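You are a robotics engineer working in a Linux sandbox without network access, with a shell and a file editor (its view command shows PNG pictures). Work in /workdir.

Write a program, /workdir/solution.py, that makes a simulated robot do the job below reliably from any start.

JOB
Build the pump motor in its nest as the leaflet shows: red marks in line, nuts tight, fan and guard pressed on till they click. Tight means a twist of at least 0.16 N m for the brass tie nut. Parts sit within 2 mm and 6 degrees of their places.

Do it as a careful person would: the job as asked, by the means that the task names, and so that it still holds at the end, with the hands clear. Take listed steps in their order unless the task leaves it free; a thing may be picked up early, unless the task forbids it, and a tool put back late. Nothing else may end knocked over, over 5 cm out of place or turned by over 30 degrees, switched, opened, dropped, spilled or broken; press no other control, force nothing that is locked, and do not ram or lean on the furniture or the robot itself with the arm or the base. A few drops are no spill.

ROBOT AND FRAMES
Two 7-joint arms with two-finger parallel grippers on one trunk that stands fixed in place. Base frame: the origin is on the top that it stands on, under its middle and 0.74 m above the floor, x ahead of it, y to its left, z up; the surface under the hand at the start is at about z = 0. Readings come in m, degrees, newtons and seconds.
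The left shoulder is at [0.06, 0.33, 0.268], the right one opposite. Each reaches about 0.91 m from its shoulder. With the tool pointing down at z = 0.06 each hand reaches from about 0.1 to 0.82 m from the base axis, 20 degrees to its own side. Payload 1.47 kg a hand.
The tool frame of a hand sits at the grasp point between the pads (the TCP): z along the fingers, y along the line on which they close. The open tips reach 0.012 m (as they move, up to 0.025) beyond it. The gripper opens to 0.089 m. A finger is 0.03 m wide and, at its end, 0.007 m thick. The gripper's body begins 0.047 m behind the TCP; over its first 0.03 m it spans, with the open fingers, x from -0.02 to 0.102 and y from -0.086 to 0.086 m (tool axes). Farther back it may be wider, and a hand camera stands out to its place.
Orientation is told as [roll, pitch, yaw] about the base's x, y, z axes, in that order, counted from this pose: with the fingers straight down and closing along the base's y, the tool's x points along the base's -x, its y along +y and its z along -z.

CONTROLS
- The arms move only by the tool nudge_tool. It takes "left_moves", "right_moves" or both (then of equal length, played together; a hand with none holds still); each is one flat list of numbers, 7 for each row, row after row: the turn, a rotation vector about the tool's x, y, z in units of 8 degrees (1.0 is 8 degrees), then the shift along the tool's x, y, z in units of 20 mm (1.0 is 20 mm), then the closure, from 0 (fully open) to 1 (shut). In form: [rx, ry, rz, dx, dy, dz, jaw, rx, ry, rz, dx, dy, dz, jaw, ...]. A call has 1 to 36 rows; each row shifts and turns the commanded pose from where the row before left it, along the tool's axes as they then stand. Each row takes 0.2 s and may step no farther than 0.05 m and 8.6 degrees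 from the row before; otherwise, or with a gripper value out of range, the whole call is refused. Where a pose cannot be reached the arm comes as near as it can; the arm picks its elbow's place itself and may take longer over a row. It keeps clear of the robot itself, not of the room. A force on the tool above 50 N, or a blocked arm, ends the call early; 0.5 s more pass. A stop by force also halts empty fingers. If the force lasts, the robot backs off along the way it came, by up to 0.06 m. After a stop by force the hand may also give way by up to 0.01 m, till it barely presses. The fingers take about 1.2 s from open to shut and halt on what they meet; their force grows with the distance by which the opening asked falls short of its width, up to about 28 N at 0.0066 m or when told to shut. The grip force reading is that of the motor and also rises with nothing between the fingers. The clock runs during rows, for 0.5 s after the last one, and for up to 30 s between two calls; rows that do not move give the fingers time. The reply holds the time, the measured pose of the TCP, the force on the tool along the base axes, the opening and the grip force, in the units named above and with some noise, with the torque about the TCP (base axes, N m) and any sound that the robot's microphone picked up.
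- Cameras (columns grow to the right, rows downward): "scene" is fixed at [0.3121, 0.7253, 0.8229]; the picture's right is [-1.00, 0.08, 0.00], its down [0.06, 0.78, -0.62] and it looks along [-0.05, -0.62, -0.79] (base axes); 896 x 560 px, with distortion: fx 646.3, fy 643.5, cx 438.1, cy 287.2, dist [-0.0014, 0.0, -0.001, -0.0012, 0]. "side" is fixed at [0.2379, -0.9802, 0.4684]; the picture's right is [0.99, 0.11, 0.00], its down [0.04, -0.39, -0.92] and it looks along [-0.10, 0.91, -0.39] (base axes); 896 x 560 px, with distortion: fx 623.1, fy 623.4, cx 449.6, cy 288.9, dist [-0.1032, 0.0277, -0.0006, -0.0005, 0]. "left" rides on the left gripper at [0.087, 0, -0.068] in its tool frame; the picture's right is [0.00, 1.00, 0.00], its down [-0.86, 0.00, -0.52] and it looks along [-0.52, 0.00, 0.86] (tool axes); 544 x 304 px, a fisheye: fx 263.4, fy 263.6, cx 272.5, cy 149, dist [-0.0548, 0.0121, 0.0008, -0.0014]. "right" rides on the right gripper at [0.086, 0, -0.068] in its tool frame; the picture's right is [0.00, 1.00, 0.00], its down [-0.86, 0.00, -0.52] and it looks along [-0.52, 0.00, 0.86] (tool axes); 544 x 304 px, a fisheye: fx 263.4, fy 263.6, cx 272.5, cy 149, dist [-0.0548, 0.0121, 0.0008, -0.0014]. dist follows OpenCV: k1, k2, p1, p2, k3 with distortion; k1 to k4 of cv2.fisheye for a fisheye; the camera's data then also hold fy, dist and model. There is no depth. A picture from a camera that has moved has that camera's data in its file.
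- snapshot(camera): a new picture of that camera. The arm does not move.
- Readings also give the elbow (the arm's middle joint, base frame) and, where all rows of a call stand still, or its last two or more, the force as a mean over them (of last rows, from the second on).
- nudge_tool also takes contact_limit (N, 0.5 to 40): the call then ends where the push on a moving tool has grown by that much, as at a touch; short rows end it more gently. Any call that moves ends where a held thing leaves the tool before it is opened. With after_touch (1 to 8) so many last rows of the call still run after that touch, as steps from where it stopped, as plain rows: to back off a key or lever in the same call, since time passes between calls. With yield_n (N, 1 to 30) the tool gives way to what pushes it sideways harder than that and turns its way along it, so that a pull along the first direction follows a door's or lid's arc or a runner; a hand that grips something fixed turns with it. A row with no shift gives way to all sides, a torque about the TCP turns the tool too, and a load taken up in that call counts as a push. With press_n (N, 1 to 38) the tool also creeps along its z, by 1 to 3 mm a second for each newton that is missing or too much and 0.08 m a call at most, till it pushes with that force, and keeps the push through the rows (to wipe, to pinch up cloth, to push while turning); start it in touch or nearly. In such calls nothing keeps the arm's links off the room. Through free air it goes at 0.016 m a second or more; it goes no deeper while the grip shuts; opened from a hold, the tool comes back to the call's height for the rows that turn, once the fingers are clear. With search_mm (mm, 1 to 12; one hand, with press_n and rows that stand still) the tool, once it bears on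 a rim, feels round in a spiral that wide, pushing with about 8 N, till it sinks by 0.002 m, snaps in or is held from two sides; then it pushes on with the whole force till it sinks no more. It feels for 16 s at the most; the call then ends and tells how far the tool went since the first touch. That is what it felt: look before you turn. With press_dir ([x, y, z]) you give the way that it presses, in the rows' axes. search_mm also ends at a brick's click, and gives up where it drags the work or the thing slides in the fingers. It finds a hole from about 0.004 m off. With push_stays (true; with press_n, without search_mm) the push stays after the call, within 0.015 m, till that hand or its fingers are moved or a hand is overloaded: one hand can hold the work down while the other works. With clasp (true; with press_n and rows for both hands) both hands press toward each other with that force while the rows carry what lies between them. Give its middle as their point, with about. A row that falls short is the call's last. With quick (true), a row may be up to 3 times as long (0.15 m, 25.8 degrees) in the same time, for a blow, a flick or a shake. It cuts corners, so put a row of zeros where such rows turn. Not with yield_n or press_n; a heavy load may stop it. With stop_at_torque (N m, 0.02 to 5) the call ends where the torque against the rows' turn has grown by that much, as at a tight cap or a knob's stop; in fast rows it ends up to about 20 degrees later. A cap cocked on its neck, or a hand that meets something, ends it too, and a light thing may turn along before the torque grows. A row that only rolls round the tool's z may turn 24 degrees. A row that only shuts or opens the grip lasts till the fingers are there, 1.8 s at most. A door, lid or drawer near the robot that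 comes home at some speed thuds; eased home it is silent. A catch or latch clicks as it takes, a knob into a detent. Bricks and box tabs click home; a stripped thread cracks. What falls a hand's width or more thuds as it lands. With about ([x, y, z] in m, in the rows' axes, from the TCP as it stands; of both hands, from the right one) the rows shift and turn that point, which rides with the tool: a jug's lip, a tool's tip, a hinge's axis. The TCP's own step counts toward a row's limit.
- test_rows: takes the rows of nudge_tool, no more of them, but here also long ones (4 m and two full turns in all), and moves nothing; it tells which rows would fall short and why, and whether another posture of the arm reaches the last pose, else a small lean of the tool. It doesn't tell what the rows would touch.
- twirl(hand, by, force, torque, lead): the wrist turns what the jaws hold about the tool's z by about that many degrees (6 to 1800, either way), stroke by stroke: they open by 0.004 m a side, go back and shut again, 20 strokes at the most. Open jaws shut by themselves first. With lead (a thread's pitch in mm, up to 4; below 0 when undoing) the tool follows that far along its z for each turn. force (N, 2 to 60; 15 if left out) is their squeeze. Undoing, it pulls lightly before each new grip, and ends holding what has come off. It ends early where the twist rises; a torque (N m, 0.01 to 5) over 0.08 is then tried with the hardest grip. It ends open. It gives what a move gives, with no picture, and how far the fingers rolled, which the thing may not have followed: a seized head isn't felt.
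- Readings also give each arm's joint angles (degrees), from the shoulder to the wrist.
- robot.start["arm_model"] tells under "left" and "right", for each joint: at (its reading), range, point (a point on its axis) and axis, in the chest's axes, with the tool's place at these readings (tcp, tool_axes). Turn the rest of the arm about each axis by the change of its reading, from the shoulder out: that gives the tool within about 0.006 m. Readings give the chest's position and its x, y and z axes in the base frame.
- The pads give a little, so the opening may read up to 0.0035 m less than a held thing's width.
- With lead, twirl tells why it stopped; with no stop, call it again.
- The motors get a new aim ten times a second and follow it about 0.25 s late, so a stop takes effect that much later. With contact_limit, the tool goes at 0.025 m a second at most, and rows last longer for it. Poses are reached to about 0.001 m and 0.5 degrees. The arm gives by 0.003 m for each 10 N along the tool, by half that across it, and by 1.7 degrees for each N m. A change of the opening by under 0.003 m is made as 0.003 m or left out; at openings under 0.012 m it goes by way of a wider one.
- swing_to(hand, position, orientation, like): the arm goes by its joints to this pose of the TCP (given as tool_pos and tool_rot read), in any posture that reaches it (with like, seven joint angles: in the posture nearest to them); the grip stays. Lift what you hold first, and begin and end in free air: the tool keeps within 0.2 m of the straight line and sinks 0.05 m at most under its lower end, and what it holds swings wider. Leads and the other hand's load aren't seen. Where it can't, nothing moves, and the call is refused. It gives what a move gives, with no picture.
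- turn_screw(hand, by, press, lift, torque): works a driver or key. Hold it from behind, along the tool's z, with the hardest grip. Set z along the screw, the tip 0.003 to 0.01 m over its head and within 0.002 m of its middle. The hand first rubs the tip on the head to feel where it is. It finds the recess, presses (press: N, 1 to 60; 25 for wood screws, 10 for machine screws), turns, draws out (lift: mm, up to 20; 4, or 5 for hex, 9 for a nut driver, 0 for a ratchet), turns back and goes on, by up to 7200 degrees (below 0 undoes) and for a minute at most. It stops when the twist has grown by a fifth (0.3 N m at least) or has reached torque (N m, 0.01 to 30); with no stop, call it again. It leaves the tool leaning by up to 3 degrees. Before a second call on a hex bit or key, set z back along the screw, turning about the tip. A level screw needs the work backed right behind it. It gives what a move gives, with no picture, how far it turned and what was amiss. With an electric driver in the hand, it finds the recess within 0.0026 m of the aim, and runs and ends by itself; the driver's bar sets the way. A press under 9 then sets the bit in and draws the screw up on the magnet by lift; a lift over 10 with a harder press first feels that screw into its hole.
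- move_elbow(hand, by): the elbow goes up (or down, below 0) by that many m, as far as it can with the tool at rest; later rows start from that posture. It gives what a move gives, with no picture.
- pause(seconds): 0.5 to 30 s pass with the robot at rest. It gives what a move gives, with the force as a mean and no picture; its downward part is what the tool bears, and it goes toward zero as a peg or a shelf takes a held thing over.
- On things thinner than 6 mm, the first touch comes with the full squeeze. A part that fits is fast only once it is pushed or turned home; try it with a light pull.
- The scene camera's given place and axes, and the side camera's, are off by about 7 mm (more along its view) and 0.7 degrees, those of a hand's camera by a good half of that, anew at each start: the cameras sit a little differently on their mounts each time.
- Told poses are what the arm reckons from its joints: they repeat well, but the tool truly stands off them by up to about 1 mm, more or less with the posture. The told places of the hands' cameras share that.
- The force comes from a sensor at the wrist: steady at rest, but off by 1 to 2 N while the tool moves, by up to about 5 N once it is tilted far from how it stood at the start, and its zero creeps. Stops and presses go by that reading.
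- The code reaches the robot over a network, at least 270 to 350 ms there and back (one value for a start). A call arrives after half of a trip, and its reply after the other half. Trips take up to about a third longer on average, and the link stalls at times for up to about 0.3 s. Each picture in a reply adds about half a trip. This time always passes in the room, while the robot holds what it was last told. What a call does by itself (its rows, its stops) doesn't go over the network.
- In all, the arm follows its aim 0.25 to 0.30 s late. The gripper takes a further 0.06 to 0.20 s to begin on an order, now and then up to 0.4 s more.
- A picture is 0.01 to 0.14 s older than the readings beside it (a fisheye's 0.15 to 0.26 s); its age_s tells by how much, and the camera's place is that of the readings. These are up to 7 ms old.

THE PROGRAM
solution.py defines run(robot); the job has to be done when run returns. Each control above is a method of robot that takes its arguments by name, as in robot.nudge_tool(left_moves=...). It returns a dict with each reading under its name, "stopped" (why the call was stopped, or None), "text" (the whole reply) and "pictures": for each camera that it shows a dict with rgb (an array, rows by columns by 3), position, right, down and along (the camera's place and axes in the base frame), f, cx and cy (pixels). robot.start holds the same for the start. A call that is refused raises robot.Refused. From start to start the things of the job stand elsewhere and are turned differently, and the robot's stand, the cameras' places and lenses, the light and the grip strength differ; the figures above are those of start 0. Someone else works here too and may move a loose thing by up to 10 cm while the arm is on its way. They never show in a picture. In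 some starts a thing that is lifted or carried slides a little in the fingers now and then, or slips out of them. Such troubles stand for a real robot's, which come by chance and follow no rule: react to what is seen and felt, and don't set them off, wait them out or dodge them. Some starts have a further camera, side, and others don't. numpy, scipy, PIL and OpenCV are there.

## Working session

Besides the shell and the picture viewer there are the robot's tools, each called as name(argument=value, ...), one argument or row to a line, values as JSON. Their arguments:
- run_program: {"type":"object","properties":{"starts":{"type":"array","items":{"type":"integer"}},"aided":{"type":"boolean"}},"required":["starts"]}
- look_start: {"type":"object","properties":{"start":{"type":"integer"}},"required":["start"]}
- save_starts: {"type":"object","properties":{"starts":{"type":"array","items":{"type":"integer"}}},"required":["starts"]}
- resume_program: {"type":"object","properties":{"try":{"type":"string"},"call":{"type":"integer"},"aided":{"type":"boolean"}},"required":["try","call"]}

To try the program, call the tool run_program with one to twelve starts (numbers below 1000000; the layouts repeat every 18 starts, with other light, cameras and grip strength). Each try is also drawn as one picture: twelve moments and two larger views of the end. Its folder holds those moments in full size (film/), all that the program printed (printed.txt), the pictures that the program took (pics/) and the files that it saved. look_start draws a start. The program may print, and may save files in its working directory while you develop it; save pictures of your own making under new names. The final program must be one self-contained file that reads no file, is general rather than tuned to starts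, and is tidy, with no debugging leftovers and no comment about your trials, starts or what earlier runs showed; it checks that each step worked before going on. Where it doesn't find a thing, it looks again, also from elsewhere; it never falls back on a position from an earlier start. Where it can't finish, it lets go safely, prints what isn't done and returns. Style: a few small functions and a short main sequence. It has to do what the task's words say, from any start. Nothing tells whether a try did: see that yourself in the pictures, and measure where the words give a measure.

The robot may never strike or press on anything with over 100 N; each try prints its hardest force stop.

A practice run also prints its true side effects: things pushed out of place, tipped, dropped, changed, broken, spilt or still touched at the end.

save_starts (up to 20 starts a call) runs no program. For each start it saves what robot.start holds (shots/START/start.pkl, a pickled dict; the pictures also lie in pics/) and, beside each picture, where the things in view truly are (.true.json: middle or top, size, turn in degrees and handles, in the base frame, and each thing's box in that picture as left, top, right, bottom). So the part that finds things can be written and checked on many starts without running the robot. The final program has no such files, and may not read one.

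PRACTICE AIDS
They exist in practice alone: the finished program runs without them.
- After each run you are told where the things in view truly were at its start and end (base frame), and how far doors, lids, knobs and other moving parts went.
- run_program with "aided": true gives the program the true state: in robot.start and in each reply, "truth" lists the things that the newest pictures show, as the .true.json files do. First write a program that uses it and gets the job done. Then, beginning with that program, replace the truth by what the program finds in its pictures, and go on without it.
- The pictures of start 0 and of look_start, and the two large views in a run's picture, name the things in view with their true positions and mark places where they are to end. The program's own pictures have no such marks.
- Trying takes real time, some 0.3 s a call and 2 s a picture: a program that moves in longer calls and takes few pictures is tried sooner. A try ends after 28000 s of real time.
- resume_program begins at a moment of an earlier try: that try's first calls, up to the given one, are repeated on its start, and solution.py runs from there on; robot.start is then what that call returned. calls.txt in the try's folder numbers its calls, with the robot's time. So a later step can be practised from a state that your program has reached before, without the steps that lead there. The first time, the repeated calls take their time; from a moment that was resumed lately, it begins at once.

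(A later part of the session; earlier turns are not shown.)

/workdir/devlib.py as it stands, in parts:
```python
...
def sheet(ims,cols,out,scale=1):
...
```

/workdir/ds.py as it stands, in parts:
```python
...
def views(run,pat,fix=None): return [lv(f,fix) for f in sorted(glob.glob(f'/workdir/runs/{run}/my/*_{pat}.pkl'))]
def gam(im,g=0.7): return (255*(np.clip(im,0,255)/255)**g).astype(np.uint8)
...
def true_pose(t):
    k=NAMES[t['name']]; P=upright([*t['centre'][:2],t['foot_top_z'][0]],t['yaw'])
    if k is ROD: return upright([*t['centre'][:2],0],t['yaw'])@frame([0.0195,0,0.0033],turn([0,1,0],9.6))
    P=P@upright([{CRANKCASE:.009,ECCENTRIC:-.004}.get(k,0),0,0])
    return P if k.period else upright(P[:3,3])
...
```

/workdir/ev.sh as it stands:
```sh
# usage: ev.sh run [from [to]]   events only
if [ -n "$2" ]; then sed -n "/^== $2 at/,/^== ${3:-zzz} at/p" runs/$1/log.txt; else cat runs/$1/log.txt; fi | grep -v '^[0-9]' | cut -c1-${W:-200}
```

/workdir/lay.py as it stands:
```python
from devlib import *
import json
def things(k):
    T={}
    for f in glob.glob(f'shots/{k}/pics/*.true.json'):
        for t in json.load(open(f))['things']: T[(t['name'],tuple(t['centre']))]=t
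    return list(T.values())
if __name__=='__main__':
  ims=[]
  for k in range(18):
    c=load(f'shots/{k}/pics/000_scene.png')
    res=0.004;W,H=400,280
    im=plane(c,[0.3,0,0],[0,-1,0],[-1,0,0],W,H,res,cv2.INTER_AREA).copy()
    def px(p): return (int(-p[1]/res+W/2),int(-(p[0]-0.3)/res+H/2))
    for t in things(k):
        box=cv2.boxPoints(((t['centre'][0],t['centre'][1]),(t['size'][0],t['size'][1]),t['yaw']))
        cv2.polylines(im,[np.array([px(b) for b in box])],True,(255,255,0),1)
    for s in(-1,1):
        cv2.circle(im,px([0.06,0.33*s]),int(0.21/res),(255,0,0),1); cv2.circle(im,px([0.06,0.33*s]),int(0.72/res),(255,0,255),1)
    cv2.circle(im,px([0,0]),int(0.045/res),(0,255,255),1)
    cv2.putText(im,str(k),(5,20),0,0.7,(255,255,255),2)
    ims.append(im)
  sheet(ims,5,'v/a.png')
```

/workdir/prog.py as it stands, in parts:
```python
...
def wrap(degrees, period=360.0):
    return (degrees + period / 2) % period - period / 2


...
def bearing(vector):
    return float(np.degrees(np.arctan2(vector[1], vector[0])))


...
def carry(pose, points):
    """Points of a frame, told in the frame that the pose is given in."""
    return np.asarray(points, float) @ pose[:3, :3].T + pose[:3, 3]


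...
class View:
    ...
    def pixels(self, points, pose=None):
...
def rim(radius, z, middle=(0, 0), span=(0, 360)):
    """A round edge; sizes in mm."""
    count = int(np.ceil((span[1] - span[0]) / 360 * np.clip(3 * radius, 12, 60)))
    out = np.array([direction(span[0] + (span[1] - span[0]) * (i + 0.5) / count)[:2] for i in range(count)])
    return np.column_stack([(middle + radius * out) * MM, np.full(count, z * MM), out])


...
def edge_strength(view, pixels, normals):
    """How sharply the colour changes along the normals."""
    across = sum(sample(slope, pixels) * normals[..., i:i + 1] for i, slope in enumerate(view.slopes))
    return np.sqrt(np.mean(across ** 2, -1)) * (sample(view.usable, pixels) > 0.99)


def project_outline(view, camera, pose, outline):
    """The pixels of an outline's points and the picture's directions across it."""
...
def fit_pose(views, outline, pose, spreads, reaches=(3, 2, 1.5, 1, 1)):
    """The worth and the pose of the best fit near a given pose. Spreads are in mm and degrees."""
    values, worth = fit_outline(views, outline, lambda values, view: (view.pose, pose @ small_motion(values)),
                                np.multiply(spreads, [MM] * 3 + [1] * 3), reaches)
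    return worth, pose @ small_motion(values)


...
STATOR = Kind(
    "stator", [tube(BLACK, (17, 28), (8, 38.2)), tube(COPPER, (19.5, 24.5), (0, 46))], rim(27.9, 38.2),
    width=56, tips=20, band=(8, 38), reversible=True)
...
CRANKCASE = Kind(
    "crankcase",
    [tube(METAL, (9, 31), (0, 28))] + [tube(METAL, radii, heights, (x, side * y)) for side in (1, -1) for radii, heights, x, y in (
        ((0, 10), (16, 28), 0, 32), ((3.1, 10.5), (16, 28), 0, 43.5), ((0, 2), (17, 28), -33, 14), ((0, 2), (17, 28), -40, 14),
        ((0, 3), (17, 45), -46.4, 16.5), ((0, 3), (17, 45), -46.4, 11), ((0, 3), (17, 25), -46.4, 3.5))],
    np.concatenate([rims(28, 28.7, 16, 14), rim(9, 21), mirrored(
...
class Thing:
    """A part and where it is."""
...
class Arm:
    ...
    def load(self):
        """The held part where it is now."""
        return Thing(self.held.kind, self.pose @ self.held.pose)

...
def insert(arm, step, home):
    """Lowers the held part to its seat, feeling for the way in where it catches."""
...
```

```bash
cd /workdir; sh ev.sh 016_start0 | sed -n '121,150p'; echo; sh ev.sh 016_start4 | grep -v LOCATED | cut -c1-150; echo;  sh ev.sh 016_start7 | grep -v LOCATED | cut -c1-150 | head -50
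```

```text
CONFIRM 1.40 space [168.1 385.1 -0.0] y0 t0 ERR 0.1,1.1,-0.0
TAKEN left space [169.5 387.1 94.7] y0 t0 ERR 1.5,1.1,-0.3
OVER space left rank 0 lean 0 heading -42 crowd 0.0
CONFIRM 1.79 space [268.8 141.4 0.0] y-57 t0 ERR -0.2,0.4,0.0
CONFIRM 1.75 space [268.6 141.4 0.1] y-57 t0 ERR -0.4,0.4,0.1
TAKEN left space [269.1 140.4 94.2] y-57 t0 ERR 0.1,0.4,0.2
LOAD False [-0.3  0.1  0. ] space [255.0 41.5 143.8] y-74 t0 ERR -0.0,0.5,0.8
MOTOR 0.56 [ 1.8 -0.4] 0.8
MOTOR 0.50 [ 0.8 -0.4] -0.6
HOME [256.8  41.1  89. ]
MOTOR 0.58 [0.4 0.2] 0.7
SEATED space True TRUE shiel -0.1,-0.7 z10 y-0 t0; black -0.1,-0.7 z21 y-129 t0; stato -0.1,-0.7 z18 y-7 t0; rotor -0.1,-0.7 z17 y-154 t0; space 0.9,-0.7 z56 y-111 t0
== s5 at call 481 cpu 40
OVER crank right rank 0 lean 0 heading 8 crowd 0.13
CONFIRM 1.34 crank [106.9 76.6 0.2] y98 t0 ERR -0.3,0.5,0.2 y179.7
CONFIRM 1.33 crank [107.0 76.6 0.1] y98 t0 ERR -0.2,0.5,0.1 y179.8
PRINT Trying again: the fingers didn't close on the crankcase.
OVER crank right rank 0 lean 0 heading -172 crowd 0.2
CONFIRM 1.31 crank [106.2 76.2 0.2] y97 t0 ERR -0.9,0.2,0.2 y179.9
CONFIRM 1.26 crank [106.4 76.2 0.1] y97 t0 ERR -0.7,0.2,0.1 y179.9
PRINT Trying again: the fingers didn't close on the crankcase.
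OVER crank left rank 0 lean 0 heading 7 crowd 0.26
CONFIRM 1.38 crank [107.7 76.1 0.2] y98 t0 ERR 0.6,0.0,0.2 y-178.8
CONFIRM 1.34 crank [107.8 75.9 0.2] y98 t0 ERR 0.7,-0.2,0.2 y-178.7
PRINT Trying again: the fingers didn't close on the crankcase.
OVER crank left rank 1 lean 5 heading -172 crowd 0.22
CONFIRM 1.30 crank [106.7 76.4 0.3] y99 t0 ERR -0.4,0.4,0.3 y-178.4
CONFIRM 1.31 crank [106.6 76.5 0.2] y99 t0 ERR -0.5,0.5,0.2 y-178.5
PRINT Trying again: the fingers didn't close on the crankcase.
OVER crank right rank 1 lean 5 heading 9 crowd 0.21

nest [0.215 0.09 ] 0 leaflet [0.545 0.096] 16
CAL 6 [0.205  0.0895] 0.6 0.8
CAL 6 [0.2051 0.0895] -0.2 0.77
== stock at call 43 cpu 6
- swing_to REFUSED it found no way there; nothing moved {'position': [0.29, -0.137, 0.38], 'like': [40.034, -33.224, 0.0, 121.942, -0.002, 91.284, 0.0
- swing_to REFUSED it found no way there; nothing moved {'position': [0.342, -0.227, 0.38], 'like': [20.034, -33.224, 0.0, 121.942, -0.002, 91.284, 0.
- swing_to REFUSED it found no way there; nothing moved {'position': [0.29, -0.137, 0.38], 'like': [40.034, -33.224, 0.0, 121.942, -0.002, 91.284, 0.0
INSPECT rotor [0.307 0.34 ] 1.62 rotor [308.3 339.4 -0.1] y0 t0 ERR 0.3,-0.6,-0.1
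INSPECT shiel [0.341 0.566] 1.25 shiel [341.4 565.7 0.1] y173 t0 ERR 0.4,0.7,0.1 y1.1
INSPECT guard [0.014 0.178] 1.27 guard [11.4 178.7 0.1] y37 t0 ERR -0.6,-0.3,0.1 y0.2
INSPECT stato [0.234 0.313] 1.49 stato [235.0 313.5 -0.1] y-0 t0 ERR 0.0,-0.5,-0.1
INSPECT crank [ 0.041 -0.123] 1.43 crank [42.0 -122.2 0.1] y-27 t0 ERR -1.0,-0.3,0.1 y-179.8
INSPECT rod [ 0.286 -0.3  ] 1.39 rod [282.5 -300.3 3.5] y10 t10 ERR -1.7,-1.7,0.2 y-0.0
INSPECT eccen [ 0.263 -0.268] 0.97 eccen [257.9 -333.5 38.9] y-105 t107 ERR 66.9,-362.9,43.9 y15.0 truetilt 27 c[0.189, 0.026, 0.015]
INSPECT eccen [ 0.322 -0.028] 0.52 eccen [318.5 -39.5 9.9] y79 t30 ERR 127.5,-68.9,14.9 y-161.0 truetilt 27 c[0.189, 0.026, 0.015]
OVER eccen left rank 2 lean 17 heading -92 crowd 0.97
CONFIRM 0.72 eccen [256.1 -328.8 38.9] y-95 t107 ERR 65.1,-358.3,43.9 y25.0 truetilt 27 c[0.189, 0.026, 0.015]
CONFIRM 0.64 eccen [253.8 -328.3 38.9] y-87 t107 ERR 62.8,-357.8,43.9 y32.7 truetilt 27 c[0.189, 0.026, 0.015]
PRINT Trying again: the eccentric lies otherwise than it seemed.
PRINT STOPPED no hand can get at the eccentric 0
== end at call 146 cpu 35

nest [ 0.26  -0.155] 0 leaflet [ 0.607 -0.131] -1
CAL 6 [ 0.2549 -0.1602] -0.5 0.79
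CAL 6 [ 0.2549 -0.16  ] 0.2 0.8
== stock at call 41 cpu 5
INSPECT rotor [0.079 0.039] 1.70 rotor [78.8 38.9 -0.0] y-0 t0 ERR -0.2,-0.1,-0.0
INSPECT shiel [0.477 0.267] 1.28 shiel [477.6 266.4 0.1] y118 t0 ERR -0.4,-0.6,0.1 y0.2
INSPECT guard [0.427 0.043] 1.21 guard [426.7 43.5 0.2] y1 t0 ERR -0.3,0.5,0.2 y37.8
INSPECT stato [0.245 0.166] 1.46 stato [245.4 166.3 -0.1] y-0 t0 ERR -0.6,0.3,-0.1
INSPECT crank [ 0.421 -0.289] 1.50 crank [421.0 -289.3 -0.0] y-146 t0 ERR -0.4,-0.4,-0.0 y-179.7
INSPECT rod [ 0.276 -0.435] 1.43 rod [276.5 -433.5 3.3] y-89 t10 ERR -0.5,1.0,0.0 y0.6
INSPECT eccen [ 0.388 -0.094] 0.79 eccen [373.6 -6.2 21.0] y87 t90 ERR 81.0,217.5,30.0 y-68.4 truetilt 36 c[0.289, -0.222, 0.015]
INSPECT eccen [ 0.2  -0.06] 0.77 eccen [204.5 -54.7 16.6] y-9 t81 ERR -88.1,169.0,25.6 y-163.9 truetilt 36 c[0.289, -0.222, 0.015]
INSPECT eccen [ 0.291 -0.225] 1.08 eccen [292.9 -219.2 6.7] y156 t36 ERR 0.3,4.5,15.7 y1.4 truetilt 36 c[0.289, -0.222, 0.015]
OVER eccen right rank 1 lean 26 heading 92 crowd 0.11
CONFIRM 1.34 eccen [293.2 -219.2 7.2] y157 t36 ERR 0.6,4.4,16.2 y1.8 truetilt 36 c[0.289, -0.222, 0.015]
CONFIRM 1.18 eccen [293.3 -219.0 7.4] y157 t36 ERR 0.7,4.7,16.4 y2.2 truetilt 36 c[0.289, -0.222, 0.015]
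TAKEN right eccen [294.0 -218.9 142.7] y157 t36 ERR 0.4,4.8,15.7 y2.1 truetilt 36 c[0.29, -0.222, 0.15]
INSPECT space [0.032 0.121] 1.77 space [31.8 122.6 0.0] y0 t0 ERR -0.2,-0.4,0.0
INSPECT nut [ 0.157 -0.212] 1.88 nut [156.5 -211.8 -0.0] y-0 t0 ERR -0.5,0.2,-0.0
INSPECT nut [ 0.485 -0.41 ] 1.89 nut [484.6 -410.4 -0.0] y-0 t0 ERR -0.4,0.6,-0.0
INSPECT fan [ 0.133 -0.09 ] 1.67 fan [133.9 -89.6 -0.1] y-0 t0 ERR -0.1,-0.6,-0.1
INSPECT colla [ 0.152 -0.298] 1.75 colla [152.0 -297.7 -0.0] y-0 t0 ERR 0.0,-0.7,-0.0
INSPECT black [0.252 0.345] 1.85 black [253.3 345.9 -0.0] y-0 t0 ERR -0.7,-0.1,-0.0
INSPECT black [ 0.207 -0.054] 1.88 black [206.7 -53.3 -0.0] y-0 t0 ERR -0.3,-0.3,-0.0
INSPECT red [ 0.393 -0.091] 1.29 red [394.2 -91.5 -0.0] y-0 t0 ERR 0.2,-0.5,-0.0
== s0 at call 197 cpu 74
OVER shiel left rank 0 lean 0 heading 28 crowd 0.01
CONFIRM 1.36 shiel [478.6 266.8 0.2] y118 t0 ERR 0.6,-0.2,0.2 y-0.2
CONFIRM 1.25 shiel [477.8 266.3 -0.1] y118 t0 ERR -0.2,-0.7,-0.1 y-0.2
TAKEN left shiel [477.9 266.5 138.9] y118 t0 ERR 0.9,-0.5,-0.1 y-0.3
LOAD False [0.3 0.4 0.2] shiel [254.9 -159.2 43.0] y90 t0 ERR -0.1,-0.2,-0.0 y0.4
MOTOR 0.78 [-0.1 -0.6] -0.5
MOTOR 0.41 [1.  0.1] 0.1
HOME [ 255.5 -160.6   42.3]
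MOTOR 0.71 [ 0.1 -0.3] -0.5
SEATED shiel True TRUE shiel 0.8,-0.3 z10 y-180 t0
== s1 at call 231 cpu 75
OVER black left rank 0 lean 0 heading -60 crowd 0.0
CONFIRM 1.85 black [206.9 -53.4 -0.0] y0 t0 ERR -0.1,-0.4,-0.0
CONFIRM 1.70 black [207.2 -53.2 0.2] y0 t0 ERR 0.2,-0.2,0.2
TAKEN left black [207.6 -52.6 133.6] y0 t0 ERR -0.4,-0.6,-0.4
LOAD False [-0.3  0.7 -0. ] black [255.3 -159.9 109.2] y60 t0 ERR -0.7,0.1,0.2
MOTOR 0.76 [-1.  -0.9] -0.4
MOTOR 0.54 [-0.8 -0.7] -0.2
HOME [ 254.4 -161.7   50.1]
MOTOR 0.73 [-0.1  0.9] 0.1
SEATED black True TRUE shiel -2.0,-0.4 z10 y-180 t0; black -2.0,-0.4 z21 y-15 t0
== s2 at call 262 cpu 75
OVER stato left rank 0 lean 0 heading -45 crowd 0.0
CONFIRM 1.07 stato [245.5 166.5 -0.1] y-0 t0 ERR -0.5,0.5,-0.1
```

```bash
cd /workdir; cat >> ds.py <<'EOF'

def ck(run,name):
    import wrap
    return wrap.U(open(f'/workdir/runs/{run}/my/ck_{name}.pkl','rb')).load()[1]
def mounts(run):
    c=ck(run,'stock'); return {a.name+'_mount':a.mount for a in c.arms}
def draw(v,things,S=3,half=0.06,n=360,centre=None):
    """a patch round the first thing with the things' outlines"""
    c=v.pixels(things[0].centre if centre is None else centre); r=half*v.picture['f']/norm(v.eye-things[0].centre); k=n/(2*r)
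    M=np.array([[k,0,n/2-k*c[0]],[0,k,n/2-k*c[1]]]); im=gam(cv2.warpAffine(v.rgb,M,(n,n),flags=cv2.INTER_CUBIC))
    for t,col in zip(things,[(255,255,0),(255,0,255),(0,255,255)]):
        for p in v.pixels(carry(t.pose,t.kind.outline[:,:3])): cv2.circle(im,np.round(M@[*p,1]).astype(int),1,col,-1)
    return im
EOF
python - <<'EOF'
from ds import *
ims=[]
for run in ('016_start0','016_start7'):
    fx=mounts(run)
    for v in views(run,'inspcrank',fx)[:1]+views(run,'takecrank',fx)[:2]:
        t=[x for x in v.truth if 'crank' in x['name']][0]; ims.append(draw(v,[Thing(CRANKCASE,true_pose(t))],half=0.07))
for run in ('016_start0','016_start7'):
    fx=mounts(run)
    for v in views(run,'takestato',fx)[1:2]+views(run,'linestato',fx)[:2]:
        t=[x for x in v.truth if 'stator' in x['name']][0]; ims.append(draw(v,[Thing(STATOR,true_pose(t))],half=0.05))
sheet(ims,3,'v/a.png')
EOF
```

```text
(no output)
```

View /workdir/v/a.png

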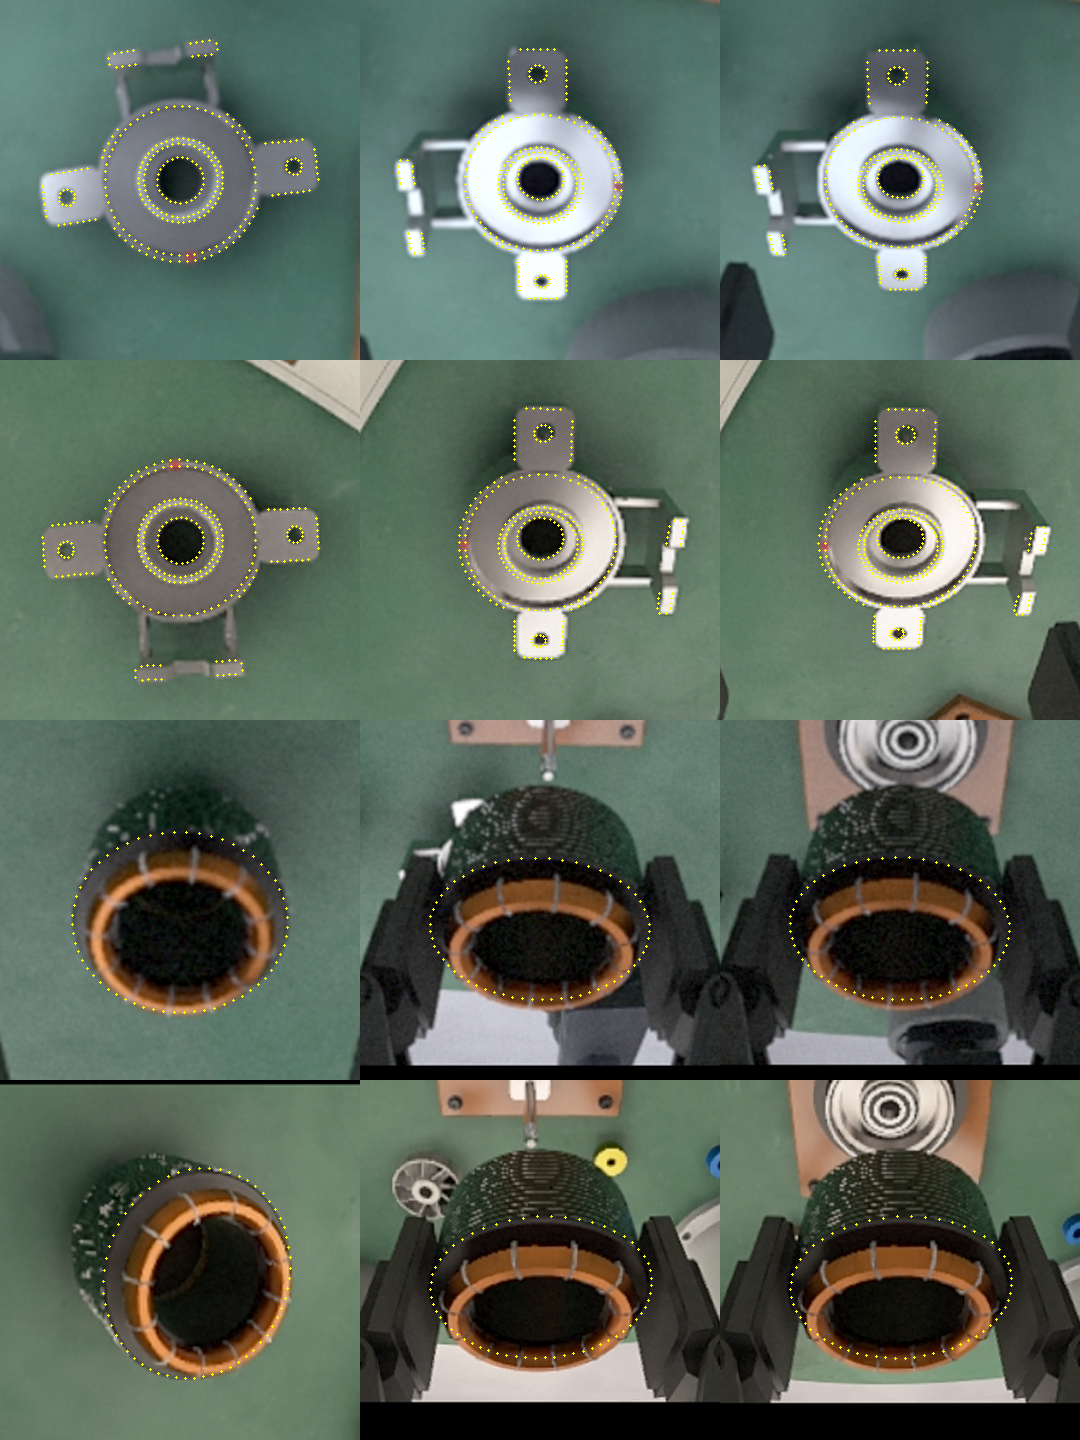

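```bash
cd /workdir; cat > /tmp/t5.py <<'EOF'
import sys; sys.path.insert(0,'/workdir')
from ds import *
rs=np.arange(15,30,0.25); zs=np.arange(34,50,0.5); acc={}
for run in ('016_start0','016_start7','016_start4'):
    fx=mounts(run)
    for tag in ('inspstato','takestato','linestato'):
        for v in views(run,tag,fx):
            t=[x for x in v.truth if 'stator' in x['name']]
            if not t: continue
            P=true_pose(t[0]); b=bearing(v.eye-P[:3,3])
            if tag!='linestato': P=fit_pose([v],STATOR.outline,P,(1,1,.2,.05,.05,.01))[1]
            for side,span in (('near',(b-50,b+50)),('far',(b+130,b+230)),('flank',(b+65,b+115)),('flank',(b-115,b-65))):
                M=np.array([[edge_strength(v,*project_outline(v,v.pose,P,rim(r,z,span=span))).mean() for r in rs] for z in zs])
                acc.setdefault((tag[:4],side),[]).append(M)
ims=[]
for k in sorted(acc):
    M=np.mean(acc[k],0); im=cv2.applyColorMap(np.clip(M/M.max()*255,0,255).astype(np.uint8)[::-1],cv2.COLORMAP_VIRIDIS)[...,::-1]
    im=cv2.resize(im,(480,256),interpolation=cv2.INTER_NEAREST).copy(); cv2.putText(im,f'{k} n{len(acc[k])} {M.max():.0f}',(5,15),0,0.5,(255,255,255),1)
    for r in range(16,30,2):
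        for z in range(36,50,2): cv2.circle(im,(int((r-15)*32+4),int(256-(z-34)*16-4)),1,(255,0,0),-1)
    ims.append(im)
sheet(ims,3,'/workdir/v/a.png')
EOF
python /tmp/t5.py
```

```text
(no output)
```

View /workdir/v/a.png

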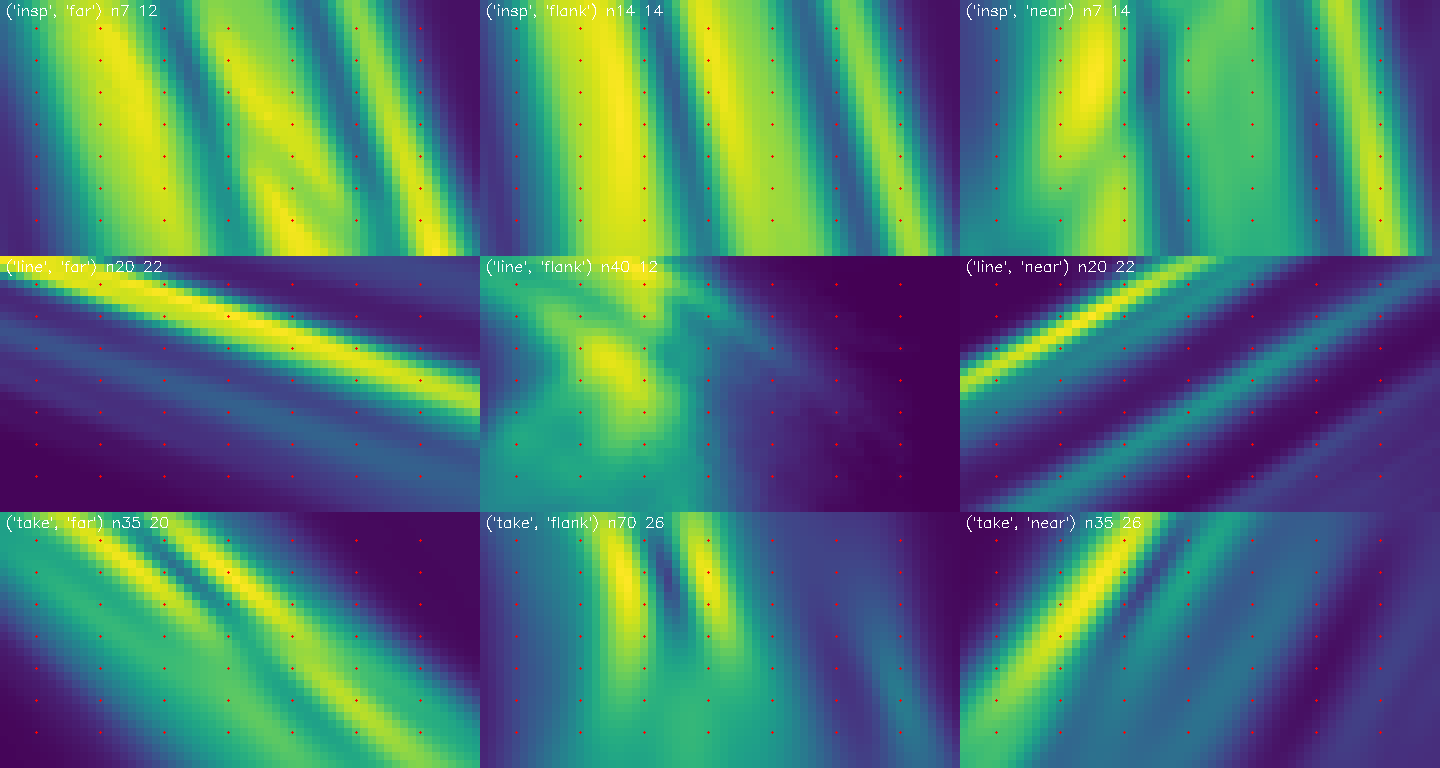

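```bash
cd /workdir; ls; ls src; wc -l src/*; cat build.sh
```

```text
__pycache__
build.sh
dev.py
devfit.py
devlib.py
ds.py
ed.py
ev.sh
fake.py
lay.py
lg.sh
mkcal.py
nests.pkl
off.py
pics
prog.py
runs
shots
show.py
solution.py
src
src_old
src_old2
start0
t_avg.py
t_cal.py
t_dims.py
t_lay.py
t_nest.py
t_rod.py
t_set.py
t_show.py
t_show2.py
t_sz.py
t_top.py
tfall.py
v
wrap.py
xl.py
p0_head.py
p1_view.py
p2_fit.py
p3_parts.py
p3z_rec.py
p4_arm.py
p5_cell.py
p6_see.py
p7_plan.py
p8_do.py
  104 src/p0_head.py
  158 src/p1_view.py
  122 src/p2_fit.py
  203 src/p3_parts.py
  123 src/p3z_rec.py
  216 src/p4_arm.py
  232 src/p5_cell.py
  180 src/p6_see.py
  171 src/p7_plan.py
  225 src/p8_do.py
 1734 total
cat /workdir/src/p*.py > /workdir/prog.py
```

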